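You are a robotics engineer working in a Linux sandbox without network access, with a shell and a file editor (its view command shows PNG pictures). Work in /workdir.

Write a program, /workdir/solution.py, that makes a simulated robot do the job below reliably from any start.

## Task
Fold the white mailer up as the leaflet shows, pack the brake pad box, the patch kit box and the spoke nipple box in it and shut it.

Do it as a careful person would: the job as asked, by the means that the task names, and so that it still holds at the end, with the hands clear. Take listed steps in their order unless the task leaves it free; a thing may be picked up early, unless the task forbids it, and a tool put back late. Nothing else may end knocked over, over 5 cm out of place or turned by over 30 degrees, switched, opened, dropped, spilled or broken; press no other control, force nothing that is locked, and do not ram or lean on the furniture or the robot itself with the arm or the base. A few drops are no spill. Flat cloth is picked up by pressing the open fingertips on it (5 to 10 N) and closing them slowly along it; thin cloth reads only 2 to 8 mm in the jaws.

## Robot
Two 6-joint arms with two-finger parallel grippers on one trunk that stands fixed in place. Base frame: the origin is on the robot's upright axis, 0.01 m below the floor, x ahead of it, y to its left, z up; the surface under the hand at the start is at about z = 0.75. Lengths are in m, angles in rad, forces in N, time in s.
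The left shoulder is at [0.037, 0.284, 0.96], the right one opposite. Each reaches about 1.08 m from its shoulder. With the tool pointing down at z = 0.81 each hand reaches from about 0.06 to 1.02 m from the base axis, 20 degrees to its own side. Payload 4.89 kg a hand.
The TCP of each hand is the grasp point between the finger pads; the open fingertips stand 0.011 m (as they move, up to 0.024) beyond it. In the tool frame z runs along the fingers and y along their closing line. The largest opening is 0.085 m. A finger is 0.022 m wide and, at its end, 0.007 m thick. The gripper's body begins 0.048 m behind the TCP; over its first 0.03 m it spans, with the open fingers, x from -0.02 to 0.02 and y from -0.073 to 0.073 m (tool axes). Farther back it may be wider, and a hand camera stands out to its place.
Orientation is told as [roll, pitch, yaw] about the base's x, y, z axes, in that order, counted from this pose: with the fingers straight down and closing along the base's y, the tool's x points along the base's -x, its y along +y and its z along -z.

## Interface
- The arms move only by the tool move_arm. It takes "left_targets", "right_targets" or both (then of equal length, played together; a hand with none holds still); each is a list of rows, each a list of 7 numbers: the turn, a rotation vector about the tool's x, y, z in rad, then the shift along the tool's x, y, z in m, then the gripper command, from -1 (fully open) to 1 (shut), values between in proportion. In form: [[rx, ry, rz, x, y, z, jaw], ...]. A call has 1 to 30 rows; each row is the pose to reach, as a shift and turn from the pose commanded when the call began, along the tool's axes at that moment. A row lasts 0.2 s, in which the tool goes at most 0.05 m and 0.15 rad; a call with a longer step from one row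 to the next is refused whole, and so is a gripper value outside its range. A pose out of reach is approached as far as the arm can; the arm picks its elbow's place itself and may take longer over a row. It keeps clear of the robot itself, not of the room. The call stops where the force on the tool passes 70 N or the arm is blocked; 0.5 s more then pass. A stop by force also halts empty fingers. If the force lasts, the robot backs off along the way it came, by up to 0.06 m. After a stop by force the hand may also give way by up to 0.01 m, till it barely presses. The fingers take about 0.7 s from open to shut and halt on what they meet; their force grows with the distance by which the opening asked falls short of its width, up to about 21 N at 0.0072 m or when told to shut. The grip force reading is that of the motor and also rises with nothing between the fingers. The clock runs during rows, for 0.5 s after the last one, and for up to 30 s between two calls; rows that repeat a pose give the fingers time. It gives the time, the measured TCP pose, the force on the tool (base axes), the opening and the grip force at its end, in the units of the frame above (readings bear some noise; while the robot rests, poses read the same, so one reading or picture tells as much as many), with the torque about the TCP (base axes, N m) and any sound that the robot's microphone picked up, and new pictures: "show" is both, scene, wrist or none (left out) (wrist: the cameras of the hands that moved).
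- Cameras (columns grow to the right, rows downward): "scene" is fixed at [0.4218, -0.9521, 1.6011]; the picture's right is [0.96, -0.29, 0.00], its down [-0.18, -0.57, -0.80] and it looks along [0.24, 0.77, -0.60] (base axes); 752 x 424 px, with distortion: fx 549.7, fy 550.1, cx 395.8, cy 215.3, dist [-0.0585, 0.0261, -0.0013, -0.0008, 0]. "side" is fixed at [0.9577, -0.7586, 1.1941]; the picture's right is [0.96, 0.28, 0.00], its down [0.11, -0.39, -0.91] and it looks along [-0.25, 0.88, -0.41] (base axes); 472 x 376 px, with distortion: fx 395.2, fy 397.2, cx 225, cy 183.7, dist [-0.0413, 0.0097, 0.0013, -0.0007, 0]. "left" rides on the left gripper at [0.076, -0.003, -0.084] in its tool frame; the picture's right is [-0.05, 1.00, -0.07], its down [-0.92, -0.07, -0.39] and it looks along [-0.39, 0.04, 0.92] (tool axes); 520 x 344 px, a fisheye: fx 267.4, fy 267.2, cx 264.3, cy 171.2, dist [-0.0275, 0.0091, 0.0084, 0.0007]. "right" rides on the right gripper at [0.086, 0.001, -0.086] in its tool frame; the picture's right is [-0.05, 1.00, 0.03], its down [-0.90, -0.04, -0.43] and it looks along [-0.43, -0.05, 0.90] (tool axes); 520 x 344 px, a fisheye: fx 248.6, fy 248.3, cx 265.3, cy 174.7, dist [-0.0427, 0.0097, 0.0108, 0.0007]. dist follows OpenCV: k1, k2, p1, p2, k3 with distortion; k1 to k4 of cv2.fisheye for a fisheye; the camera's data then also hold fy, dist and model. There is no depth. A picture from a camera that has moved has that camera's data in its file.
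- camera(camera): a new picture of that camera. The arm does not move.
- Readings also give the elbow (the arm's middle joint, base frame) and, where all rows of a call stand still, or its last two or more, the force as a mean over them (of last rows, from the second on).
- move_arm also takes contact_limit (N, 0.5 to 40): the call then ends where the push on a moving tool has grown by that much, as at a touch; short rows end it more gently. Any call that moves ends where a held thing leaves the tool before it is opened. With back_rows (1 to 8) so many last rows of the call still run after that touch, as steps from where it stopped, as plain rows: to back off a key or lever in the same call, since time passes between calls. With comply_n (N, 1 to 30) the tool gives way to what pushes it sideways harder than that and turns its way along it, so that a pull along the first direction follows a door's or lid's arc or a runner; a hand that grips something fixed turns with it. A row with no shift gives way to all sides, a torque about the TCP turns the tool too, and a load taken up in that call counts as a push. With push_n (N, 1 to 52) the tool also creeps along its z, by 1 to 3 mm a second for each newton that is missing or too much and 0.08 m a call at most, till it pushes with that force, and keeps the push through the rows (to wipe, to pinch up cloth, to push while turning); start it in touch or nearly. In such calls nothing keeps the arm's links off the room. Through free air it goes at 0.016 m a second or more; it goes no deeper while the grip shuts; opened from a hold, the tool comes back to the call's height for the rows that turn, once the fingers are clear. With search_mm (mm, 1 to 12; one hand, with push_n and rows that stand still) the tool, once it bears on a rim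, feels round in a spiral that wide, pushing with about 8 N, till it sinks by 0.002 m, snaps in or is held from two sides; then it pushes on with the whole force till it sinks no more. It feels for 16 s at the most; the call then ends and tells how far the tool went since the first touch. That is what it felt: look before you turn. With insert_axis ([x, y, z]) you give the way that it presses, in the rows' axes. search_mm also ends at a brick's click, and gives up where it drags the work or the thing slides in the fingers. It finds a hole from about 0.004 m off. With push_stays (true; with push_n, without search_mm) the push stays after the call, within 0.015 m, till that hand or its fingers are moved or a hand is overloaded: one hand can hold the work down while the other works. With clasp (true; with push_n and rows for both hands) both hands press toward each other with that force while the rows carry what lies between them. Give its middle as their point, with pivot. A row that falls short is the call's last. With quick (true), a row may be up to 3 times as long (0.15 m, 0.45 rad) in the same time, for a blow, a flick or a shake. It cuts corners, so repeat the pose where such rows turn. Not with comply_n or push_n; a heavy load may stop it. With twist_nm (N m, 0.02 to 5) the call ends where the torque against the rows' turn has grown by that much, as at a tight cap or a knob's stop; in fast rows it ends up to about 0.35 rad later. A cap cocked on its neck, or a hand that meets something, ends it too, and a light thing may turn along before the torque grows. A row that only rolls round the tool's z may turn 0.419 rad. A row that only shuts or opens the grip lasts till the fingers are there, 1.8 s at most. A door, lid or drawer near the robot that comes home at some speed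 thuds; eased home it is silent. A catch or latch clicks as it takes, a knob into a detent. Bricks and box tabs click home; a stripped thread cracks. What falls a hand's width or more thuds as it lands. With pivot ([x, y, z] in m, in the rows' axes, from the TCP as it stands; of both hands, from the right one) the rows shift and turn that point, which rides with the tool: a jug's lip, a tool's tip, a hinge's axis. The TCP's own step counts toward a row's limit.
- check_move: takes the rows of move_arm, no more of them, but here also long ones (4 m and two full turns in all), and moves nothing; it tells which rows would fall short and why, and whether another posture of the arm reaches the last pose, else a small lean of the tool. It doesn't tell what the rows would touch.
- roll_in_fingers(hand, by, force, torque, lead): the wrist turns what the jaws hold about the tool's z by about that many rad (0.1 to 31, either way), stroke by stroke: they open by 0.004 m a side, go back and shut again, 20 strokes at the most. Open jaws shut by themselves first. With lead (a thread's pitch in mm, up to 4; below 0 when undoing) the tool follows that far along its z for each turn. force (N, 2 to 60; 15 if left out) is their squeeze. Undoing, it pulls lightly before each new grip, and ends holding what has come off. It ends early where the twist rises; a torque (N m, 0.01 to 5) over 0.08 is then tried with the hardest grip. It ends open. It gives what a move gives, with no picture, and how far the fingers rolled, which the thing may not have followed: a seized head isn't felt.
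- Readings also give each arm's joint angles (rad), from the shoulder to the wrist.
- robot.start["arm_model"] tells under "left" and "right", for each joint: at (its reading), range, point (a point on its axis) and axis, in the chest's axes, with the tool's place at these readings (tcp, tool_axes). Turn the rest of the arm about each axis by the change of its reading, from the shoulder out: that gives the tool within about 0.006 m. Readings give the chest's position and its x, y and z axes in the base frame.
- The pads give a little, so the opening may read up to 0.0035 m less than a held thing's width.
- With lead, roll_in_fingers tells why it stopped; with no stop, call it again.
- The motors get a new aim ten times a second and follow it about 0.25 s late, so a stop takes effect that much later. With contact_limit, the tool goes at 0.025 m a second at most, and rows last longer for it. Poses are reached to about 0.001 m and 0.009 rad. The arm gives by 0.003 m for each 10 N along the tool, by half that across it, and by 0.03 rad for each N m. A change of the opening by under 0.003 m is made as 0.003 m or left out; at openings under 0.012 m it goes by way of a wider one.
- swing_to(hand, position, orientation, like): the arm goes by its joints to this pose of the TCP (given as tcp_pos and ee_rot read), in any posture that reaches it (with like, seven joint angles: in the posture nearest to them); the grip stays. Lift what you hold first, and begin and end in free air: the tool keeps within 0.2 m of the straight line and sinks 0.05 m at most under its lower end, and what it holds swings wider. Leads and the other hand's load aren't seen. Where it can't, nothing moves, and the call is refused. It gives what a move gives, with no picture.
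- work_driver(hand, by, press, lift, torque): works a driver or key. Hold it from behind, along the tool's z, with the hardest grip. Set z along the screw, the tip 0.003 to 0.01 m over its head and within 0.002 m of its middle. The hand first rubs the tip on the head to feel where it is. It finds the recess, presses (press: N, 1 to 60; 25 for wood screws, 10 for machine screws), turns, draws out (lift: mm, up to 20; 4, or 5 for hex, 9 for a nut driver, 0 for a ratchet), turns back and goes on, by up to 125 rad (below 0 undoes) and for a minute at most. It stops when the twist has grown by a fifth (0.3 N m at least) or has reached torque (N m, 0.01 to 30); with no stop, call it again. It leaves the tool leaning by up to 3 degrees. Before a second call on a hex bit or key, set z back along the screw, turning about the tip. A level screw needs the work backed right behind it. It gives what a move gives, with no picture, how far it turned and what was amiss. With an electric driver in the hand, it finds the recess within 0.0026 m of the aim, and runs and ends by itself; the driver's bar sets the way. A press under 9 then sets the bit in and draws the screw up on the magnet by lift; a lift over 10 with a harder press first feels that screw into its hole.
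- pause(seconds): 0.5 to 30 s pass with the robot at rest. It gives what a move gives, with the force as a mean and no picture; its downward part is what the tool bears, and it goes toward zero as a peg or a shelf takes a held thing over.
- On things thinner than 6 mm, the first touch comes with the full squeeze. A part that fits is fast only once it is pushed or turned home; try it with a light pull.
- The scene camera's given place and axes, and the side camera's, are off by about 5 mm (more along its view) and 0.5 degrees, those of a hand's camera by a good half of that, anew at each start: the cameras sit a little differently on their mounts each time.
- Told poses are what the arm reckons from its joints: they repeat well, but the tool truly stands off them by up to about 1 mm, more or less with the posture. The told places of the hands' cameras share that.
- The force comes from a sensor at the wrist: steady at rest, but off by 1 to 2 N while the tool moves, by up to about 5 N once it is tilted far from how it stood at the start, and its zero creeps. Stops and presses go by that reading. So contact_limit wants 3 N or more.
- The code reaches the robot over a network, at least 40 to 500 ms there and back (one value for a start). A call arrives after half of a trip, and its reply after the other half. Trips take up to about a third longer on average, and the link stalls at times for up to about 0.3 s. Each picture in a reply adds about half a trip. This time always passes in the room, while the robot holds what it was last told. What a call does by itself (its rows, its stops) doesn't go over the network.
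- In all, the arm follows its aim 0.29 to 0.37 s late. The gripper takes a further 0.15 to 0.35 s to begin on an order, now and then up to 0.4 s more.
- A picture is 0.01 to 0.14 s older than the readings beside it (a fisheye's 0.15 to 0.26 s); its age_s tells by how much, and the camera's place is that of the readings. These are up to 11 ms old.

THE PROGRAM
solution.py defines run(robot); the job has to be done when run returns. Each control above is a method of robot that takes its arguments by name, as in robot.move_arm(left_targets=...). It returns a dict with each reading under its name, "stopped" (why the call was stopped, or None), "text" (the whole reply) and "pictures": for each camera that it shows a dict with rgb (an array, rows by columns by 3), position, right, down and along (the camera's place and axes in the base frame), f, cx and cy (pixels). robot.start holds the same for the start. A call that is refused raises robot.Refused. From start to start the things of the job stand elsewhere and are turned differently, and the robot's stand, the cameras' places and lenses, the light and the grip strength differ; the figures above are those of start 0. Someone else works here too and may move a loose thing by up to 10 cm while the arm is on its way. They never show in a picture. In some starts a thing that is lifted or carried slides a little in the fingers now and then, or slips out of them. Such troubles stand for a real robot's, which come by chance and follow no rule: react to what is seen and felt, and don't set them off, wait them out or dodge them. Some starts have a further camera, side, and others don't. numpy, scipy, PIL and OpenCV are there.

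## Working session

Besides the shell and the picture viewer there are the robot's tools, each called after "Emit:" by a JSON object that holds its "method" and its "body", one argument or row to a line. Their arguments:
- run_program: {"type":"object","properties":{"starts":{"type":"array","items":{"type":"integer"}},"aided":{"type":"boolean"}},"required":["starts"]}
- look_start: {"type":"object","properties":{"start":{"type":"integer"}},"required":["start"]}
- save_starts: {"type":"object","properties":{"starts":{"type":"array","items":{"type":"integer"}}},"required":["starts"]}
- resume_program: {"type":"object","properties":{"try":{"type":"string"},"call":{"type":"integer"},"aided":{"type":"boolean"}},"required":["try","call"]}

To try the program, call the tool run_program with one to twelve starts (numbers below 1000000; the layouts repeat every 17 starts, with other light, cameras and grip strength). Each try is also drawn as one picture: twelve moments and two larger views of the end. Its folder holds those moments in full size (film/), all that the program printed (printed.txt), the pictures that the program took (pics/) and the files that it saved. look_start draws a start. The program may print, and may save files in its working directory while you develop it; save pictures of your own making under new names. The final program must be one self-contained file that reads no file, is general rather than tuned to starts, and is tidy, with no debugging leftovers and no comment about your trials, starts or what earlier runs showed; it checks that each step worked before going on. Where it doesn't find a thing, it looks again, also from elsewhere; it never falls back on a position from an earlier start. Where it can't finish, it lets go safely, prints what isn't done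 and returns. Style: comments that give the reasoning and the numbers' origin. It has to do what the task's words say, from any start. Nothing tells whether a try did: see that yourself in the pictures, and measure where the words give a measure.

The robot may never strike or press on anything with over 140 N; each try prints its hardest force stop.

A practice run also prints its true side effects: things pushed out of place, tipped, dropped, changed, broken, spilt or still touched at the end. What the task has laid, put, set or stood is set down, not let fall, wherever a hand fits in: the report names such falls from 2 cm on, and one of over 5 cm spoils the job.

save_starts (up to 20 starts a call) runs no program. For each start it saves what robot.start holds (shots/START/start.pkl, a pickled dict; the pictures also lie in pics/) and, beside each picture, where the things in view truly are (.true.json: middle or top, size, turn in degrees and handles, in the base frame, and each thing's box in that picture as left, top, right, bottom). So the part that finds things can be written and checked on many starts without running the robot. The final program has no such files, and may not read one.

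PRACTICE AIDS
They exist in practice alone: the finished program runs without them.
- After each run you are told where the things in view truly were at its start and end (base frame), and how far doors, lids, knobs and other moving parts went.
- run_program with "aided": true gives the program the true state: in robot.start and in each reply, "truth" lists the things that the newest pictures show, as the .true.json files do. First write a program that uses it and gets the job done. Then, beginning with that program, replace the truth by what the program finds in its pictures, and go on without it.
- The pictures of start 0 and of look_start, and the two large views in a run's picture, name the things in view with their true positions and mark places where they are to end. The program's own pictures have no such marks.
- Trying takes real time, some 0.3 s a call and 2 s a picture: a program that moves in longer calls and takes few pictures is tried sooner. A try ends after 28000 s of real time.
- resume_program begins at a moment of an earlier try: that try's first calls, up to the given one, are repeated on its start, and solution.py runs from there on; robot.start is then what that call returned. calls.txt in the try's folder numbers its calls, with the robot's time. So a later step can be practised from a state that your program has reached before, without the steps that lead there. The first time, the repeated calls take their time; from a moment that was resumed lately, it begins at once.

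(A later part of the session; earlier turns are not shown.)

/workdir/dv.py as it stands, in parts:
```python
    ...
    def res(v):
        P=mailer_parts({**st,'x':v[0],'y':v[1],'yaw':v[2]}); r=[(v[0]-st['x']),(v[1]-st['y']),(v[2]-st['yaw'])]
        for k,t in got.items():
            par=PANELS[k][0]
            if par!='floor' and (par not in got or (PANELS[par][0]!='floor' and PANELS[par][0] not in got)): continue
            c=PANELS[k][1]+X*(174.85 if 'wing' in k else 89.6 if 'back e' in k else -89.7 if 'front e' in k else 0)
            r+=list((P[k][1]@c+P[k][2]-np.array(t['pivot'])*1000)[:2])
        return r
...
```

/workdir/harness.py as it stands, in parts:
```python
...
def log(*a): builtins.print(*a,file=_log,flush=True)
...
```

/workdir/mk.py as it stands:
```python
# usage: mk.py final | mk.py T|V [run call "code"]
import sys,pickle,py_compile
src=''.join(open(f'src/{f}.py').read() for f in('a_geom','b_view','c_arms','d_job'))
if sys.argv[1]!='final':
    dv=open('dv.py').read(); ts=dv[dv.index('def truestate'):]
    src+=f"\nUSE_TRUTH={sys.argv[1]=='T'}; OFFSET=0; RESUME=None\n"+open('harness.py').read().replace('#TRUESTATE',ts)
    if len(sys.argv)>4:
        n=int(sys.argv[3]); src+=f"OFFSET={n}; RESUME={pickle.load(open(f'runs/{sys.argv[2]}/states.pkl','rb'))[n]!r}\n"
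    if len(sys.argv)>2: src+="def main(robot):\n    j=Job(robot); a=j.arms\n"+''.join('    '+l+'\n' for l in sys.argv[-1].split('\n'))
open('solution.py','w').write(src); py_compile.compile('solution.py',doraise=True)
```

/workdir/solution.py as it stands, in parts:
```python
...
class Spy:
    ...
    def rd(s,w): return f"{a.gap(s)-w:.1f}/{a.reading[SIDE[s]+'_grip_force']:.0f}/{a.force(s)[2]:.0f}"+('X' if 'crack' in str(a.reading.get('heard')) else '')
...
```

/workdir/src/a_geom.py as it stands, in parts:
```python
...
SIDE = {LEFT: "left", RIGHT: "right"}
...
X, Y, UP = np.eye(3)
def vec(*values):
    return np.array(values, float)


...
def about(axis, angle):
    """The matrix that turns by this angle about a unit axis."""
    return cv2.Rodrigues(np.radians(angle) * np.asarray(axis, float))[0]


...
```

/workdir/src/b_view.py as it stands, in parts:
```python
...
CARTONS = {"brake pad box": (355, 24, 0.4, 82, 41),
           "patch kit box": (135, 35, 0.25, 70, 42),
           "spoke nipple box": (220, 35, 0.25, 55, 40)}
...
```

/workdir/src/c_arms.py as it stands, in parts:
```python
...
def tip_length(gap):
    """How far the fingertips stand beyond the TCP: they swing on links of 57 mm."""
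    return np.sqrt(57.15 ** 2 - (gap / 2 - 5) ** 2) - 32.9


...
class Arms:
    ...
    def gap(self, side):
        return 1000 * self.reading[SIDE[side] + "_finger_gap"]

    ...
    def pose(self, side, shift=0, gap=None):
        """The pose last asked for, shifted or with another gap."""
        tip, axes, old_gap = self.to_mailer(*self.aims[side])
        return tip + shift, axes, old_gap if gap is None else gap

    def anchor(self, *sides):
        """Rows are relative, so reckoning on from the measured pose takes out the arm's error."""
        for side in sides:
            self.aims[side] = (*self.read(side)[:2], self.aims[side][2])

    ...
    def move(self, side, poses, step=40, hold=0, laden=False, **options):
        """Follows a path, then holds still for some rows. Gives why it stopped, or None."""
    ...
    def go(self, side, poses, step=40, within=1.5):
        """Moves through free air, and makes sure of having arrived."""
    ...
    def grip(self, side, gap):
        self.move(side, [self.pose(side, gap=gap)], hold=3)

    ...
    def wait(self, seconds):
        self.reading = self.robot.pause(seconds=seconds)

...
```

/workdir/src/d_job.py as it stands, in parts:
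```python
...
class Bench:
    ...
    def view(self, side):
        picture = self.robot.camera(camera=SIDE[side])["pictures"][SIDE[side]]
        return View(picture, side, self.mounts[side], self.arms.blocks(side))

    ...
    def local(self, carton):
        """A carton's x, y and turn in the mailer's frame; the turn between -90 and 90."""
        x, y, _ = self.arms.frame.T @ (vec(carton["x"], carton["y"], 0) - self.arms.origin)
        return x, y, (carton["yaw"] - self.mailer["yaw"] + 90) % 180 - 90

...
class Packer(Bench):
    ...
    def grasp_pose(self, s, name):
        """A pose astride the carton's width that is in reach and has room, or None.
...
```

```bash
cd /workdir && for r in 036_start12 036_start6 037_start12 037_start6 038_start12 038_start6 039_start6; do echo == $r; grep -B2 -A1 crack runs/$r/log.txt | grep -v PROBE | sed 's/  */ /g' | cut -c1-260; done
```

```text
== 036_start12
[234|529] squeeze:1100 r[ 12. -294.6 4.5] F[ 0.5 -0.7 0.5] g41.7/0 
[235|532] squeeze:1100 r[ 12. -294.6 4.3] F[ 0.3 -0.7 0.2] g40.9/2 
[236|534] squeeze:1100 r[ 11.9 -294.7 4.7] F[ 0.3 -0.9 0.8] g39.5/0 crack 
[237|537] squeeze:1100 r[ 11.9 -294.6 4.7] F[ 0.3 -0.6 0.7] g38.9/0 
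== 036_start6
[239|649] squeeze:1100 l[-72. 383.6 3.9] F[0.5 0.4 0. ] g43.1/0 
[240|652] squeeze:1100 l[-72.1 383.6 3.8] F[ 0.4 0.3 -0.1] g42.8/1 
[241|655] squeeze:1100 l[-72.3 382.7 4.4] F[ 0.7 0.5 -0.1] g41.8/0 crack 
[242|657] squeeze:1100 l[-72.2 382.7 4.2] F[ 0.5 0.5 -0.4] g40.0/0 
== 037_start12
[51|93] main:1480 r[-132.3 -216.4 32.4] F[0.6 0. 0.5] g54.9/0 
[52|95] main:1480 r[-131.7 -216.8 4.6] F[ 0.4 -0.1 0.6] g54.9/0 
[53|98] main:1482 r[-131.3 -216.2 4.7] F[0. 0.2 0.1] g40.0/0 crack 
[54|99] main:1483 r[-131.3 -216.2 4.7] F[0.3 0.2 0.3] g40.0/0 
== 037_start6
[13|23] main:1482 l[-137.9 295.6 4.6] F[-0.4 -0. -1. ] g42.5/6 
[14|25] main:1483 l[-137.9 295.6 4.6] F[-0.5 0.2 -1. ] g42.5/6 
[15|29] main:1482 l[-137.8 295.7 4.7] F[-0.4 0.2 -0.3] g42.8/1 crack 
[16|31] main:1483 l[-137.8 295.7 4.6] F[-0.5 0.3 -0.2] g42.5/0 
--
[29|58] main:1482 r[ 79. -299.7 5.1] F[ 0.8 -0.1 0.2] g41.5/10 
[30|61] main:1483 r[ 79. -299.7 5.1] F[ 0.6 -0. 0.1] g41.5/9 
[31|64] main:1482 r[ 79.2 -299.6 4.8] F[0.6 0.7 0.8] g40.9/0 crack 
[32|66] main:1483 r[ 79.2 -299.6 4.9] F[0.6 0.7 0.8] g40.9/0 
--
[41|85] main:1480 r[ 193.7 -310.8 32. ] F[1. 0.2 0.2] g53.9/0 
[42|87] main:1480 r[ 193.5 -311.6 4.9] F[0.2 0.1 1. ] g53.6/0 
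[43|90] main:1482 r[ 193.3 -312.2 5.1] F[0.5 0.1 0.5] g38.7/0 crack 
[44|92] main:1483 r[ 193.3 -312. 5.1] F[0.5 0.3 0.4] g38.7/0 
== 038_start12
[102|166] main:1482 r[-132.7 -216. 4.4] F[-0.1 -0.4 0.6] g54.9/0 
[103|168] main:1488 r[-132. -217.2 3.4] F[-0. -0.2 0.8] g43.7/0 
[104|170] main:1489 r[-132.1 -216.9 7.4] F[-0. 0.1 0.3] g39.5/0 crack 
[106|173] main:1496 r[-131.8 -216.9 5.1] F[-0.1 -0.1 0.4] g39.5/0 
== 038_start6
[21|40] main:1490 l[-137. 294.6 4.7] F[-0.5 0.8 -1. ] g42.5/6 
[23|44] main:1488 l[-137.1 294.4 10.6] F[-0.4 0.5 -0.6] g45.9/0 
[24|46] main:1490 l[-137.2 294.6 10.2] F[-0.2 0.6 -0.6] g41.2/0 crack 
[26|50] main:1500 l[-137.2 294.4 10.2] F[-0.2 0. -0.3] g46.5/0 
--
[99|200] main:1490 r[ 128.8 -352.8 10.2] F[ 0.8 0.5 -0.2] g41.5/9 
[101|205] main:1488 r[ 128.9 -352.8 4.4] F[0.5 0.1 0.8] g45.3/0 
[102|207] main:1490 r[ 128.8 -353. 5. ] F[0.5 0.1 0.7] g41.2/0 crack 
[104|211] main:1500 r[ 128.8 -353.1 5.7] F[ 0.4 -0.1 0.8] g45.3/0 
--
[209|431] main:1490 r[ 193.9 -311. 4. ] F[-0.4 0.5 0.7] g40.0/4 
[211|435] main:1488 r[ 193.8 -311.2 3.4] F[-0.1 0.2 0.5] g42.8/0 
[212|437] main:1489 r[ 193.9 -311.3 6.4] F[0.2 0.4 0. ] g38.4/0 crack 
[214|440] main:1496 r[ 193.7 -311.4 5.3] F[-0. 0.4 0.4] g38.4/0 
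== 039_start6
[64|141] main:1490 l[-137.2 294.1 5. ] F[-0.3 0. 0.4] g57.3/0 
[65|143] main:1492 l[-136.8 295.5 4.2] F[-0.3 0.1 0.1] g53.3/0 
[66|146] main:1496 l[-136.9 294.8 3.9] F[-0.4 0.3 -0.2] g41.2/0 crack 
--
[92|201] main:1496 r[ 129.1 -352.5 4.6] F[0.4 0.8 0.8] g41.5/14 
[93|203] main:1492 r[ 129.5 -352.5 4.3] F[0.4 0.2 0.6] g52.4/0 
[94|206] main:1496 r[ 129.3 -352.3 5. ] F[ 0.2 0.2 -0.1] g40.9/0 crack 
--
[104|228] main:1490 r[ 193.4 -311.5 4.7] F[ 0.8 -0.2 1.1] g54.2/0 
[105|230] main:1492 r[ 194.2 -310.6 4.3] F[1. 0.2 0.7] g50.5/0 
```

```bash
cd /workdir && cp -r src old/src_ctx6 && cat x0.txt > x4.txt && cat >> x4.txt <<'EOF'
s=1; o=[]
for kw in(dict(comply_n=20),dict(quick=True),dict(contact_limit=20),dict(twist_nm=3)):
    a.grip(s,60); a.grip(s,50); g=a.gap(s); a.move(s,[a.pose(s,UP,49)],hold=4,**kw); o.append(f'{list(kw)[0]}:{g-a.gap(s):.1f}'); a.anchor(s)
a.grip(s,0); log('PROBE max',a.reading['left_grip_force'],*o); a.grip(s,60)
rng=np.random.default_rng(1)
for n,s in zip(CARTONS,(1,-1,-1)):
    p=j.grasp_pose(s,n); w=j.cartons[n]['width']
    if p is None: continue
    a.go(s,[(p[0]+90*UP,*p[1:])]); j.view(s); a.go(s,[(p[0]+28*UP,*p[1:])]); a.wait(3)
    t=T[n]; j.cartons[n].update(x=t['centre'][0]*1000,y=t['centre'][1]*1000,yaw=t['yaw']); p=j.grasp_pose(s,n)
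    if p is None: a.go(s,[a.pose(s,90*UP)]); continue
    a.go(s,[(p[0]+28*UP,*p[1:])]); a.go(s,[p],step=5); o=[]
    for rep in range(18):
        q=(p[0]+rng.uniform(-1,1)*p[1][:,1],about(UP,rng.uniform(-1,1))@p[1],w+8); a.heard=''; a.go(s,[a.pose(s,gap=w+8)]*2+[q])
        if rep<10:
            a.move(s,[a.pose(s,-9*UP)],step=3); a.grip(s,w-2); r1=rd(s,w); a.move(s,[a.pose(s,7*UP)],step=.7,hold=1); o.append((r1+'>')*(rep<2)+rd(s,w))
        else: a.move(s,[a.pose(s,gap=w+2.5)]*3+[a.pose(s,gap=w-2)],hold=2); o.append('|'*(rep==10)+rd(s,w))
        if a.heard or a.gap(s)<w-1.6 or a.gap(s)>w+3: o.append('EVENT'); break
    log('PROBE',n[:5],*o); a.grip(s,w+12); a.go(s,[a.pose(s,90*UP)])
EOF
python3 mk.py T "$(cat x4.txt)"; nproc
```

```text
2
```

Emit:
{"method": "run_program", "body": {
  "starts": [6,12,10,4],
  "aided": true
}}

```text
start 6: the program ran to its end; ended at 157 s after 72 calls; force stops 0; side effects: pad box broken; patch box broken; picture: runs/040_start6/film.png
truly, at the start (base frame, m): white mailer middle [0.734, 0.07, 0.74], turned -107.0 degrees; brake pad box middle [0.689, 0.392, 0.747], turned -142.0 degrees; white mailer inside top [0.738, 0.069, 0.742], turned -107.0 degrees; patch kit box middle [0.754, -0.305, 0.747], turned -79.0 degrees; spoke nipple box middle [0.828, -0.284, 0.747], turned -69.0 degrees; white mailer front wall middle [0.649, 0.096, 0.74], turned to 0.0 degrees (shut 90.0, open 0.0); white mailer left front ear middle [0.684, 0.206, 0.74], turned to -0.0 degrees (shut 90.0, open 0.0); white mailer right front ear middle [0.617, -0.014, 0.74], turned to -0.0 degrees (shut 90.0, open 0.0); white mailer left outer wall middle [0.771, 0.191, 0.74], turned to -0.0 degrees (shut 90.0, open 0.0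); white mailer left wall top middle [0.781, 0.225, 0.74], turned to 0.0 degrees (shut 90.0, open 0.0); white mailer right inner wall middle [0.677, -0.118, 0.74], turned to 0.0 degrees (shut 90.0, open 0.0); white mailer left inner wall middle [0.791, 0.259, 0.74], turned to 0.0 degrees (shut 90.0, open 0.0); white mailer right wall top middle [0.687, -0.085, 0.74], turned to 0.0 degrees (shut 90.0, open 0.0); white mailer right outer wall middle [0.698, -0.05, 0.74], turned to -0.0 degrees (shut 90.0, open 0.0); white mailer left back ear middle [0.852, 0.155, 0.74], turned to 0.0 degrees (shut 90.0, open 0.0); white mailer back wall middle [0.82, 0.045, 0.74], turned to -0.0 degrees (shut 90.0, open 0.0)
truly, at the end (base frame, m): white mailer middle [0.734, 0.07, 0.74], turned -107.0 degrees; brake pad box middle [0.69, 0.391, 0.747], turned -141.0 degrees; white mailer inside top [0.738, 0.069, 0.742], turned -107.0 degrees; patch kit box middle [0.754, -0.305, 0.747], turned -79.0 degrees; spoke nipple box middle [0.829, -0.284, 0.747], turned -69.0 degrees; white mailer left inner wall middle [0.791, 0.259, 0.74], turned to 0.0 degrees (shut 90.0, open 0.0); white mailer left front ear middle [0.684, 0.206, 0.74], turned to -0.0 degrees (shut 90.0, open 0.0); white mailer left wall top middle [0.781, 0.225, 0.74], turned to 0.0 degrees (shut 90.0, open 0.0); white mailer right lid wing middle [0.873, -0.082, 0.74], turned to 0.0 degrees (shut 90.0, open 0.0); white mailer left outer wall middle [0.771, 0.191, 0.74], turned to -0.0 degrees (shut 90.0, open 0.0); white mailer right back ear middle [0.785, -0.065, 0.74], turned to 0.0 degrees (shut 90.0, open 0.0); white mailer right inner wall middle [0.677, -0.118, 0.74], turned to 0.0 degrees (shut 90.0, open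 0.0); white mailer right wall top middle [0.687, -0.085, 0.74], turned to 0.0 degrees (shut 90.0, open 0.0); white mailer right outer wall middle [0.698, -0.05, 0.74], turned to -0.0 degrees (shut 90.0, open 0.0); orange t-shirt middle [0.956, -0.531, 0.769], its own corners (two of the hem, then the upper outer ends) [[0.879, -0.509, 0.74], [0.944, -0.56, 0.743], [0.942, -0.617, 0.74], [0.903, -0.441, 0.74]], the middle of its top edge [1.054, -0.558, 0.748], 18% lying open; white mailer left back ear middle [0.852, 0.155, 0.74], turned to 0.0 degrees (shut 90.0, open 0.0)
truly, parts that move: white mailer front wall turns from 90 (shut) to 0 (open) degrees: 0 at the start, 0 to 0 on the way, 0 at the end; white mailer left front ear turns from 90 (shut) to 0 (open) degrees: -0 at the start, -0 to -0 on the way, -0 at the end; white mailer right front ear turns from 90 (shut) to 0 (open) degrees: -0 at the start, -0 to -0 on the way, -0 at the end; white mailer left outer wall turns from 90 (shut) to 0 (open) degrees: -0 at the start, -0 to -0 on the way, -0 at the end; white mailer left wall top turns from 90 (shut) to 0 (open) degrees: 0 at the start, 0 to 0 on the way, 0 at the end; white mailer right inner wall turns from 90 (shut) to 0 (open) degrees: 0 at the start, 0 to 0 on the way, 0 at the end; white mailer left inner wall turns from 90 (shut) to 0 (open) degrees: 0 at the start, 0 to 0 on the way, 0 at the end; white mailer right wall top turns from 90 (shut) to 0 (open) degrees: 0 at the start, 0 to 0 on the way, 0 at the end

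start 12: the program ran to its end; ended at 127 s after 73 calls; force stops 0; side effects: patch box broken; picture: runs/040_start12/film.png
truly, at the start (base frame, m): white mailer middle [0.605, -0.047, 0.75], turned -55.0 degrees; brake pad box middle [0.591, 0.289, 0.756], turned -69.0 degrees; white mailer inside top [0.608, -0.045, 0.752], turned -55.0 degrees; patch kit box middle [0.621, -0.3, 0.757], turned -94.0 degrees; spoke nipple box middle [0.767, -0.333, 0.757], turned -90.0 degrees; white mailer left inner wall middle [0.492, 0.115, 0.75], turned to 0.0 degrees (shut 90.0, open 0.0); white mailer left wall top middle [0.512, 0.086, 0.75], turned to 0.0 degrees (shut 90.0, open 0.0); white mailer left back ear middle [0.611, 0.097, 0.75], turned to 0.0 degrees (shut 90.0, open 0.0); white mailer left outer wall middle [0.533, 0.056, 0.75], turned to -0.0 degrees (shut 90.0, open 0.0); white mailer left lid wing middle [0.689, 0.141, 0.75], turned to 0.0 degrees (shut 90.0, open 0.0); white mailer right inner wall middle [0.717, -0.209, 0.75], turned to 0.0 degrees (shut 90.0, open 0.0); white mailer right front ear middle [0.598, -0.192, 0.75], turned to -0.0 degrees (shut 90.0, open 0.0); white mailer left front ear middle [0.467, -0.003, 0.75], turned to -0.0 degrees (shut 90.0, open 0.0); white mailer right wall top middle [0.697, -0.18, 0.75], turned to 0.0 degrees (shut 90.0, open 0.0); white mailer right outer wall middle [0.676, -0.151, 0.75], turned to -0.0 degrees (shut 90.0, open 0.0); white mailer back wall middle [0.678, 0.004, 0.75], turned to -0.0 degrees (shut 90.0, open 0.0)
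truly, at the end (base frame, m): white mailer middle [0.605, -0.047, 0.75], turned -55.0 degrees; brake pad box middle [0.592, 0.289, 0.756], turned -69.0 degrees; white mailer inside top [0.608, -0.045, 0.752], turned -55.0 degrees; patch kit box middle [0.62, -0.3, 0.757], turned -94.0 degrees; spoke nipple box middle [0.767, -0.333, 0.757], turned -89.0 degrees; white mailer right inner wall middle [0.717, -0.209, 0.75], turned to 0.0 degrees (shut 90.0, open 0.0); white mailer right wall top middle [0.697, -0.18, 0.75], turned to 0.0 degrees (shut 90.0, open 0.0); white mailer left lid wing middle [0.689, 0.141, 0.75], turned to 0.0 degrees (shut 90.0, open 0.0); white mailer left back ear middle [0.611, 0.097, 0.75], turned to 0.0 degrees (shut 90.0, open 0.0); white mailer left inner wall middle [0.492, 0.115, 0.75], turned to 0.0 degrees (shut 90.0, open 0.0); white mailer right outer wall middle [0.676, -0.151, 0.75], turned to -0.0 degrees (shut 90.0, open 0.0); white mailer right front ear middle [0.598, -0.192, 0.75], turned to -0.0 degrees (shut 90.0, open 0.0); white mailer left wall top middle [0.512, 0.086, 0.75], turned to 0.0 degrees (shut 90.0, open 0.0); white mailer left outer wall middle [0.533, 0.056, 0.75], turned to -0.0 degrees (shut 90.0, open 0.0); white mailer right back ear middle [0.742, -0.092, 0.75], turned to 0.0 degrees (shut 90.0, open 0.0); orange t-shirt middle [0.888, -0.579, 0.779], its own corners (two of the hem, then the upper outer ends) [[0.809, -0.562, 0.751], [0.878, -0.608, 0.754], [0.88, -0.665, 0.75], [0.828, -0.493, 0.75]], the middle of its top edge [0.987, -0.599, 0.758], 18% lying open
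truly, parts that move: white mailer left inner wall turns from 90 (shut) to 0 (open) degrees: 0 at the start, 0 to 0 on the way, 0 at the end; white mailer left wall top turns from 90 (shut) to 0 (open) degrees: 0 at the start, 0 to 0 on the way, 0 at the end; white mailer left back ear turns from 90 (shut) to 0 (open) degrees: 0 at the start, 0 to 0 on the way, 0 at the end; white mailer left outer wall turns from 90 (shut) to 0 (open) degrees: -0 at the start, -0 to -0 on the way, -0 at the end; white mailer left lid wing turns from 90 (shut) to 0 (open) degrees: 0 at the start, 0 to 0 on the way, 0 at the end; white mailer right inner wall turns from 90 (shut) to 0 (open) degrees: 0 at the start, 0 to 0 on the way, 0 at the end; white mailer right front ear turns from 90 (shut) to 0 (open) degrees: -0 at the start, -0 to -0 on the way, -0 at the end; white mailer left front ear turns from 90 (shut) to 0 (open) degrees: -0 at the start, -0 to -0 on the way, -0 at the end

start 10: the program ran to its end; ended at 100 s after 62 calls; force stops 0; side effects: pad box broken; picture: runs/040_start10/film.png
truly, at the start (base frame, m): white mailer middle [0.377, 0.022, 0.742], turned -54.0 degrees; brake pad box middle [0.361, 0.431, 0.749], turned -29.0 degrees; white mailer inside top [0.38, 0.024, 0.744], turned -54.0 degrees; patch kit box middle [0.435, -0.257, 0.749], turned -90.0 degrees; spoke nipple box middle [0.528, -0.222, 0.749], turned -95.0 degrees; white mailer tuck flap middle [0.588, 0.174, 0.742], turned to -0.0 degrees (shut 90.0, open 0.0); white mailer left lid wing middle [0.458, 0.211, 0.742], turned to 0.0 degrees (shut 90.0, open 0.0); white mailer lid middle [0.52, 0.125, 0.742], turned to -0.0 degrees (shut 90.0, open 0.0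); orange t-shirt middle [0.664, -0.486, 0.771], its own corners (two of the hem, then the upper outer ends) [[0.586, -0.468, 0.742], [0.654, -0.515, 0.745], [0.655, -0.572, 0.742], [0.606, -0.399, 0.742]], the middle of its top edge [0.763, -0.507, 0.75], 18% lying open; white mailer left back ear middle [0.381, 0.167, 0.742], turned to 0.0 degrees (shut 90.0, open 0.0); white mailer back wall middle [0.449, 0.074, 0.742], turned to -0.0 degrees (shut 90.0, open 0.0); white mailer right lid wing middle [0.582, 0.04, 0.742], turned to 0.0 degrees (shut 90.0, open 0.0); white mailer right inner wall middle [0.492, -0.138, 0.742], turned to 0.0 degrees (shut 90.0, open 0.0); white mailer right wall top middle [0.472, -0.109, 0.742], turned to 0.0 degrees (shut 90.0, open 0.0); white mailer right back ear middle [0.515, -0.02, 0.742], turned to 0.0 degrees (shut 90.0, open 0.0); mailer leaflet middle [0.832, 0.045, 0.873], turned -102.0 degrees
truly, at the end (base frame, m): white mailer middle [0.377, 0.022, 0.742], turned -54.0 degrees; brake pad box middle [0.361, 0.431, 0.749], turned -28.0 degrees; white mailer inside top [0.38, 0.024, 0.744], turned -54.0 degrees; patch kit box middle [0.436, -0.258, 0.749], turned -89.0 degrees; spoke nipple box middle [0.504, -0.307, 0.749], turned -94.0 degrees; white mailer right inner wall middle [0.492, -0.138, 0.742], turned to 0.0 degrees (shut 90.0, open 0.0); white mailer right wall top middle [0.472, -0.109, 0.742], turned to 0.0 degrees (shut 90.0, open 0.0); orange t-shirt middle [0.664, -0.486, 0.771], its own corners (two of the hem, then the upper outer ends) [[0.586, -0.468, 0.742], [0.654, -0.515, 0.745], [0.655, -0.572, 0.742], [0.606, -0.399, 0.742]], the middle of its top edge [0.763, -0.507, 0.75], 18% lying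 open; white mailer right front ear middle [0.373, -0.123, 0.742], turned to -0.0 degrees (shut 90.0, open 0.0); white mailer right outer wall middle [0.451, -0.08, 0.742], turned to -0.0 degrees (shut 90.0, open 0.0); white mailer left lid wing middle [0.458, 0.211, 0.742], turned to 0.0 degrees (shut 90.0, open 0.0); white mailer left back ear middle [0.381, 0.167, 0.742], turned to 0.0 degrees (shut 90.0, open 0.0); white mailer left inner wall middle [0.261, 0.182, 0.742], turned to 0.0 degrees (shut 90.0, open 0.0); white mailer right back ear middle [0.515, -0.02, 0.742], turned to 0.0 degrees (shut 90.0, open 0.0); white mailer left wall top middle [0.282, 0.153, 0.742], turned to -0.0 degrees (shut 90.0, open 0.0); white mailer left outer wall middle [0.303, 0.124, 0.742], turned to -0.0 degrees (shut 90.0, open 0.0)
truly, parts that move: white mailer tuck flap turns from 90 (shut) to 0 (open) degrees: -0 at the start, -0 to -0 on the way, -0 at the end; white mailer left lid wing turns from 90 (shut) to 0 (open) degrees: 0 at the start, 0 to 0 on the way, 0 at the end; white mailer lid turns from 90 (shut) to 0 (open) degrees: -0 at the start, -0 to -0 on the way, -0 at the end; white mailer left back ear turns from 90 (shut) to 0 (open) degrees: 0 at the start, 0 to 0 on the way, 0 at the end; white mailer back wall turns from 90 (shut) to 0 (open) degrees: -0 at the start, -0 to -0 on the way, -0 at the end; white mailer right lid wing turns from 90 (shut) to 0 (open) degrees: 0 at the start, 0 to 0 on the way, 0 at the end; white mailer right inner wall turns from 90 (shut) to 0 (open) degrees: 0 at the start, 0 to 0 on the way, 0 at the end; white mailer right wall top turns from 90 (shut) to 0 (open) degrees: 0 at the start, 0 to 0 on the way, 0 at the end

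start 4: the program ran to its end; ended at 400 s after 218 calls; force stops 0; side effects: none; picture: runs/040_start4/film.png
truly, at the start (base frame, m): white mailer middle [0.434, -0.068, 0.742], turned -108.0 degrees; brake pad box middle [0.454, 0.364, 0.748], turned -168.0 degrees; white mailer inside top [0.438, -0.069, 0.743], turned -108.0 degrees; patch kit box middle [0.438, -0.323, 0.748], turned -99.0 degrees; spoke nipple box middle [0.579, -0.305, 0.749], turned -84.0 degrees; white mailer left back ear middle [0.553, 0.014, 0.742], turned to 0.0 degrees (shut 90.0, open 0.0); white mailer left inner wall middle [0.496, 0.119, 0.742], turned to 0.0 degrees (shut 90.0, open 0.0); white mailer left wall top middle [0.485, 0.086, 0.742], turned to 0.0 degrees (shut 90.0, open 0.0); white mailer left lid wing middle [0.635, -0.023, 0.742], turned to 0.0 degrees (shut 90.0, open 0.0); white mailer left outer wall middle [0.474, 0.052, 0.742], turned to -0.0 degrees (shut 90.0, open 0.0); white mailer right lid wing middle [0.568, -0.224, 0.742], turned to 0.0 degrees (shut 90.0, open 0.0); orange t-shirt middle [0.682, -0.563, 0.77], its own corners (two of the hem, then the upper outer ends) [[0.605, -0.542, 0.742], [0.671, -0.592, 0.745], [0.67, -0.649, 0.741], [0.628, -0.474, 0.741]], the middle of its top edge [0.781, -0.589, 0.749], 18% lying open; white mailer right back ear middle [0.481, -0.204, 0.742], turned to 0.0 degrees (shut 90.0, open 0.0); white mailer left front ear middle [0.387, 0.069, 0.742], turned to -0.0 degrees (shut 90.0, open 0.0); white mailer back wall middle [0.518, -0.096, 0.742], turned to -0.0 degrees (shut 90.0, open 0.0); white mailer lid middle [0.601, -0.123, 0.742], turned to -0.0 degrees (shut 90.0, open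 0.0)
truly, at the end (base frame, m): white mailer middle [0.434, -0.068, 0.742], turned -108.0 degrees; brake pad box middle [0.453, 0.363, 0.748], turned -168.0 degrees; white mailer inside top [0.438, -0.069, 0.743], turned -108.0 degrees; patch kit box middle [0.44, -0.395, 0.748], turned -100.0 degrees; spoke nipple box middle [0.58, -0.305, 0.749], turned -85.0 degrees; white mailer right lid wing middle [0.568, -0.224, 0.742], turned to 0.0 degrees (shut 90.0, open 0.0); white mailer right back ear middle [0.481, -0.204, 0.742], turned to 0.0 degrees (shut 90.0, open 0.0); white mailer lid middle [0.601, -0.123, 0.742], turned to -0.0 degrees (shut 90.0, open 0.0); white mailer tuck flap middle [0.681, -0.15, 0.742], turned to -0.0 degrees (shut 90.0, open 0.0); white mailer right inner wall middle [0.371, -0.254, 0.742], turned to 0.0 degrees (shut 90.0, open 0.0); white mailer right wall top middle [0.383, -0.221, 0.742], turned to 0.0 degrees (shut 90.0, open 0.0); white mailer back wall middle [0.518, -0.096, 0.742], turned to -0.0 degrees (shut 90.0, open 0.0); white mailer right outer wall middle [0.394, -0.187, 0.742], turned to -0.0 degrees (shut 90.0, open 0.0); white mailer left inner wall middle [0.496, 0.119, 0.742], turned to 0.0 degrees (shut 90.0, open 0.0); orange t-shirt middle [0.682, -0.563, 0.77], its own corners (two of the hem, then the upper outer ends) [[0.605, -0.542, 0.742], [0.671, -0.592, 0.745], [0.67, -0.649, 0.741], [0.628, -0.474, 0.741]], the middle of its top edge [0.781, -0.589, 0.749], 18% lying open; white mailer left wall top middle [0.485, 0.086, 0.742], turned to 0.0 degrees (shut 90.0, open 0.0)
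truly, parts that move: white mailer left back ear turns from 90 (shut) to 0 (open) degrees: 0 at the start, 0 to 0 on the way, 0 at the end; white mailer left inner wall turns from 90 (shut) to 0 (open) degrees: 0 at the start, 0 to 0 on the way, 0 at the end; white mailer left wall top turns from 90 (shut) to 0 (open) degrees: 0 at the start, 0 to 0 on the way, 0 at the end; white mailer left lid wing turns from 90 (shut) to 0 (open) degrees: 0 at the start, 0 to 0 on the way, 0 at the end; white mailer left outer wall turns from 90 (shut) to 0 (open) degrees: -0 at the start, -0 to -0 on the way, -0 at the end; white mailer right lid wing turns from 90 (shut) to 0 (open) degrees: 0 at the start, 0 to 0 on the way, 0 at the end; white mailer right back ear turns from 90 (shut) to 0 (open) degrees: 0 at the start, 0 to 0 on the way, 0 at the end; white mailer left front ear turns from 90 (shut) to 0 (open) degrees: -0 at the start, -0 to -0 on the way, -0 at the end
```

```bash
cd /workdir && for r in runs/040*; do echo == $r; grep PROBE $r/log.txt | cut -c1-330; done
```

```text
== runs/040_start10
PROBE max 58.4 comply_n:0.0 quick:0.0 contact_limit:0.0 twist_nm:0.0
PROBE brake -3.3/0/4X>-3.3/0/0 EVENT
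PROBE patch -1.0/12/21>-1.8/7/2 EVENT
PROBE spoke -1.7/3/18>-2.5/0/-0 EVENT
== runs/040_start12
PROBE max 56.3 comply_n:0.0 quick:0.0 contact_limit:0.0 twist_nm:0.0
PROBE brake -0.8/11/18>-0.8/9/2 -0.8/6/1>-0.8/6/-1 -1.6/0/-0 -1.9/0/-0 EVENT
PROBE patch 0.2/8/17>7.4/0/-0X EVENT
PROBE spoke 8.6/2/14>-1.8/2/3 EVENT
== runs/040_start4
PROBE max 43.8 comply_n:0.0 quick:0.0 contact_limit:0.0 twist_nm:0.0
PROBE brake -0.5/5/20>-0.5/6/0 4.5/0/10>-0.5/4/-1 -1.1/4/-0 -1.1/4/-0 -1.1/4/-1 -1.1/4/-1 -1.4/7/-0 -1.4/9/-1 -1.4/4/-1 -1.1/6/-2 |-1.1/2/-1 -0.5/6/-0 -1.1/5/-1 -1.1/2/-1 -1.1/6/-1 -1.1/1/-1 -1.1/5/-1 -1.1/2/-1
PROBE patch -0.1/14/18>-0.1/12/0 0.2/8/16>0.2/7/0 -0.1/11/-0 -0.1/10/-0 -0.1/11/-1 -0.1/12/0 -0.1/12/0 -0.1/12/-0 -0.1/7/-0 -0.1/12/0 |0.2/8/-0 -0.1/8/-0 0.2/8/0 -0.1/8/0 -0.1/8/0 -0.1/8/-0 0.2/8/-0 -0.1/8/0
PROBE spoke 0.0/14/16>0.0/13/-0 0.0/14/14>0.0/13/0 0.0/12/0 0.0/11/0 0.0/9/0 0.0/9/0 0.0/8/1 0.0/11/-0 0.0/13/0 0.0/13/0 |0.0/7/-0 0.0/12/0 0.3/7/0 0.0/13/0 0.0/8/0 0.0/11/1 0.0/7/0 0.0/8/0
== runs/040_start6
PROBE max 65.4 comply_n:0.0 quick:0.0 contact_limit:0.0 twist_nm:0.0
PROBE brake -0.5/16/18>-1.2/14/2 0.1/2/14X>-3.3/0/2 EVENT
PROBE patch -2.0/0/2X>-2.0/0/0 EVENT
PROBE spoke -1.6/7/3>-1.6/7/-0 -1.3/2/16>-1.6/2/3 -1.9/12/1 EVENT
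```

```bash
cd /workdir && tail -n +6 x1.txt; echo; echo ----; tail -n +6 x2.txt; echo; sed -n 8,40p runs/040_start12/log.txt | sed 's/  */ /g' | cut -c1-200; sed -n 10,32p runs/040_start12/calls.txt | cut -c1-220
```

```text
for n,s in zip(CARTONS,(1,-1,-1)):
    p=j.grasp_pose(s,n); w=j.cartons[n]['width']; a.go(s,[(p[0]+90*UP,*p[1:])]); j.view(s); a.go(s,[(p[0]+28*UP,*p[1:])]); a.wait(2)
    t=T[n]; j.cartons[n].update(x=t['centre'][0]*1000,y=t['centre'][1]*1000,yaw=t['yaw']); p=j.grasp_pose(s,n); a.go(s,[(p[0]+28*UP,*p[1:])]); a.go(s,[p],step=5); a.heard=''; out=[]
    for d in(1.7,)*8+(2.5,)*3+(3.5,)*2+(5,7):
        a.move(s,[a.pose(s,gap=w+2.8)]*3+[a.pose(s,gap=w-d)],hold=2); o=rd(s,w)
        a.move(s,[a.pose(s)],hold=4); out.append(f'{d}:{o}>{rd(s,w)}')
        if a.heard: break
    log('PROBE',n[:5],' '.join(out)); a.grip(s,w+12); a.go(s,[a.pose(s,90*UP)])
a.grip(s,0); log('PROBE max',a.reading['right_grip_force'])

----
import os
alive=list('ABCDE'); res={v:'' for v in alive}
for n,s in zip(CARTONS,(1,-1,-1)):
    p=j.grasp_pose(s,n); w=j.cartons[n]['width']; a.go(s,[(p[0]+90*UP,*p[1:])]); j.view(s); a.go(s,[(p[0]+28*UP,*p[1:])]); a.wait(3)
    t=T[n]; j.cartons[n].update(x=t['centre'][0]*1000,y=t['centre'][1]*1000,yaw=t['yaw']); p=j.grasp_pose(s,n); a.go(s,[(p[0]+28*UP,*p[1:])]); a.go(s,[p],step=5)
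    R8=p[1]; R0=R8@about(Y,8); R0=R0 if R0[2,2]<R8[2,2] else R8@about(Y,-8); ev=0
    for rep in range(5):
        for v in list(alive):
            if ev>2: break
            P=p[0]+(5.5*UP if v=='D' else -1*UP if v=='A' else 0); R=R0 if v=='B' else R8; g=w-(1.0 if v=='E' else 1.7)
            a.move(s,[a.pose(s,gap=g+4.5)]*3+[(P,R,g+4.5)],step=2,hold=1); a.heard=''; t0=a.reading['time']
            if v=='A': a.move(s,[(P+.5*k*UP,R,g) for k in range(1,8)])
            else: a.move(s,[(P,R,g)],hold=0 if v=='C' else 2)
            o=rd(s,w)+f"/{a.reading['time']-t0:.1f}s"; extra=[l for l in a.reading['text'].split('\n') if not l.startswith(('left','right','chest','time'))]
            if extra: log('PROBE',v,extra)
            a.wait(.5); f=a.reading[SIDE[s]+'_grip_force']
            bad=a.heard or (f<1 and a.gap(s)<w-1) or a.gap(s)<w-1.5
            res[v]+=(f' [{o}>{rd(s,w)}]' if bad else f' {f:.0f}')
            if v=='A': a.move(s,[(P+1.5*UP,R,g)],step=1)
            if bad:
                ev+=1; alive.remove(v)
                while w>20:
                    w-=.7; a.move(s,[a.pose(s,gap=w+3.5)]); a.move(s,[a.pose(s,gap=w-.5)])
                    if a.reading[SIDE[s]+'_grip_force']>.8: w=a.gap(s)+.3; break
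    a.grip(s,w+12); a.go(s,[a.pose(s,90*UP)])
    for v in res: res[v]+=' |'
    alive=list('ABCDE')
for v in res: log('PROBE',v,res[v])

[10|14] main:1480 l[182.6 226.4 262.3] F[ 0.2 -0.1 -0.1] g50.4/0 
[11|16] main:1480 l[182.5 226.3 262.4] F[ 0.3 0.2 -0.2] g60.5/0 
[12|17] main:1480 l[182.6 226.4 262.2] F[ 0.2 0.2 -0.4] g50.4/0 
[13|19] main:1480 l[182.5 226.3 263.3] F[-0.1 0.3 -0.6] g50.4/0 
[14|20] main:1480 l[182.8 226.3 263.5] F[ 0.1 0. -0.2] g60.5/0 
[15|22] main:1480 l[182.6 226.2 263.3] F[ 0.1 0.1 -0.4] g50.4/0 
[16|24] main:1480 l[182.5 226.5 264.2] F[ 0.1 0. -0.7] g50.4/0 
[17|26] main:1481 l[182.6 226.2 264.3] F[ 0.2 -0.3 -0.7] g0.0/56 
PROBE max 56.3 comply_n:0.0 quick:0.0 contact_limit:0.0 twist_nm:0.0
[18|27] main:1481 l[182.6 226.4 264.2] F[ 0.3 0.2 -0.2] g60.5/0 
[20|30] main:1486 l[181.7 283.5 95.1] F[-0.3 -0.1 -0.3] g54.3/0 
[22|32] main:1486 l[180.2 282.5 32.1] F[-0.4 0.3 0. ] g54.3/0 
[25|37] main:1489 l[181.5 283.3 33.2] F[-0.3 0.1 -0.4] g54.3/0 
[26|40] main:1489 l[181.6 283.3 4. ] F[-0.2 0. 0. ] g54.3/0 
[27|41] main:1491 l[181.7 283.2 4.8] F[-0. 0.1 -0.2] g48.4/0 
[28|43] main:1493 l[181.8 283.1 3.1] F[-2.9 1.5 16.7] g49.3/5 
[29|46] main:1493 l[181.5 283.3 3.3] F[-1.8 1.9 17.7] g39.2/11 
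[30|49] main:1493 l[181.5 283.3 3.4] F[-0.3 0.1 2.3] g39.2/9 
[31|51] main:1491 l[179.7 284.4 4.1] F[ 0.2 -0.5 -0.2] g48.4/0 
[32|53] main:1493 l[180. 284.1 3.1] F[-6.3 3. 20.1] g47.3/8 
[33|55] main:1493 l[179.3 284.3 3.2] F[ 0.2 -0.5 1.1] g39.2/6 brake=[179 284 9]77/0 
[34|58] main:1493 l[179.8 284.1 9.7] F[-0.1 0.1 -0.7] g39.2/6 brake=[179 284 15]77/0 
[35|59] main:1491 l[181.7 283.6 3.7] F[-0.3 0.1 0.1] g47.6/0 brake=[179 284 8]77/0 
[36|61] main:1493 l[181.8 283.5 3.1] F[-4. 2.7 19.7] g48.4/6 
[37|64] main:1493 l[182.2 283.4 2.9] F[0. 0.2 0.8] g38.4/0 brake=[182 283 8]76/0 
[38|67] main:1493 l[182.1 283.4 9. ] F[ 0.1 0.3 -0.3] g38.4/0 
[39|68] main:1491 l[182.4 283.6 4. ] F[-0.2 0.4 0. ] g48.4/0 
[40|70] main:1493 l[182.7 283.4 3.1] F[-4.1 2.2 19.6] g49.3/6 
[41|72] main:1493 l[182.9 283.2 3. ] F[0. 0.4 0.8] g38.1/0 
[42|75] main:1493 l[182.7 283.4 9.6] F[-0.1 0.2 -0.4] g38.1/0 
PROBE brake -0.8/11/18>-0.8/9/2 -0.8/6/1>-0.8/6/-1 -1.6/0/-0 -1.9/0/-0 EVENT
[43|76] main:1496 l[182.6 283.5 9.7] F[ 0.2 0.3 -0.2] g52.1/0 
[44|78] main:1496 l[182.7 283. 99.6] F[ 0.1 0.2 -0.3] g52.1/0 
10 13.9 s move_arm
11 15.5 s move_arm
12 17.1 s move_arm
13 18.9 s move_arm
14 20.5 s move_arm
15 22.2 s move_arm
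16 24.0 s move_arm
17 25.6 s move_arm
18 27.2 s move_arm
19 27.4 s check_move
20 30.4 s move_arm
21 30.6 s camera
22 32.1 s move_arm
23 35.8 s pause
24 36.0 s check_move
25 37.2 s move_arm
26 39.5 s move_arm
27 41.1 s move_arm
28 42.6 s move_arm
29 46.1 s move_arm
30 49.1 s move_arm
31 50.8 s move_arm
32 53.0 s move_arm
```

```bash
cd /workdir
cat x0.txt > x5.txt && cat >> x5.txt <<'EOF'
def pure(s,g):
    tip,ax,g0=a.pose(s); a.move(s,[(tip+(tip_length(g)-tip_length(g0))*ax[:,2],ax,g)],hold=1,laden=True)
def refind(s,w):
    while w>20:
        w-=.7; pure(s,w+3.5); pure(s,w-.5)
        if a.reading[SIDE[s]+'_grip_force']>.9: return a.gap(s)+.3
    return w
V='HSRNTL'; res={v:'' for v in V}; rng=np.random.default_rng(1)
for n,s in zip(CARTONS,(1,-1,-1)):
    p=j.grasp_pose(s,n); w=j.cartons[n]['width']; a.go(s,[(p[0]+90*UP,*p[1:])]); j.view(s); a.go(s,[(p[0]+28*UP,*p[1:])]); a.wait(3)
    def place():
        t=T[n]; j.cartons[n].update(x=t['centre'][0]*1000,y=t['centre'][1]*1000,yaw=t['yaw']); x,y,turn=j.local(j.cartons[n]); return vec(x,y,0),turn
    _,t0=place(); p=j.grasp_pose(s,n); a.go(s,[(p[0]+28*UP,*p[1:])]); a.go(s,[(p[0]+3*UP,*p[1:])],step=5)
    sg=1 if (p[1]@about(Y,8))[2,2]>p[1][2,2] else -1
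    for rep in range(6):
        for v in V:
            if w<23: break
            P,t1=place(); R=about(UP,(t1-t0+90)%180-90+rng.uniform(-1,1))@p[1]; P=P+rng.uniform(-.7,.7)*R[:,1]+dict(R=9.5,N=11).get(v,7)*UP
            R=R@about(X,10) if v=='R' else R@about(Y,sg*27) if v=='N' else R
            a.heard=''; a.move(s,[(P+3*UP,R,w+4),(P,R,w+4)],hold=1); a.anchor(s)
            if v=='S': a.move(s,[a.pose(s,gap=w+7.5)]+[a.pose(s,gap=w+2.8)]*3+[a.pose(s,gap=w-1.8)],hold=2,laden=True)
            elif v=='T': pure(s,w-.1); pure(s,w-3.2)
            else: pure(s,w-(.7 if v=='L' else 1.8))
            f=a.reading[SIDE[s]+'_grip_force']; st=a.reading['stopped']
            bad=a.heard or st or (f<1 and a.gap(s)<w-1.1) or a.gap(s)<w-1.7 or a.gap(s)>w+2
            res[v]+=(f" [{rd(s,w)}{'s'*bool(st)}]" if bad else f' {f:.0f}')
            if bad: w=refind(s,w); res[v]+=f'w{w:.1f}'
            a.heard=''; pure(s,w+4); res[v]+='!'*bool(a.heard)
    a.grip(s,w+12); a.go(s,[a.pose(s,90*UP)])
    for v in res: res[v]+=' |'
for v in res: log('PROBE',v,res[v])
EOF
python3 mk.py T "$(cat x5.txt)"
```

```text
(no output)
```

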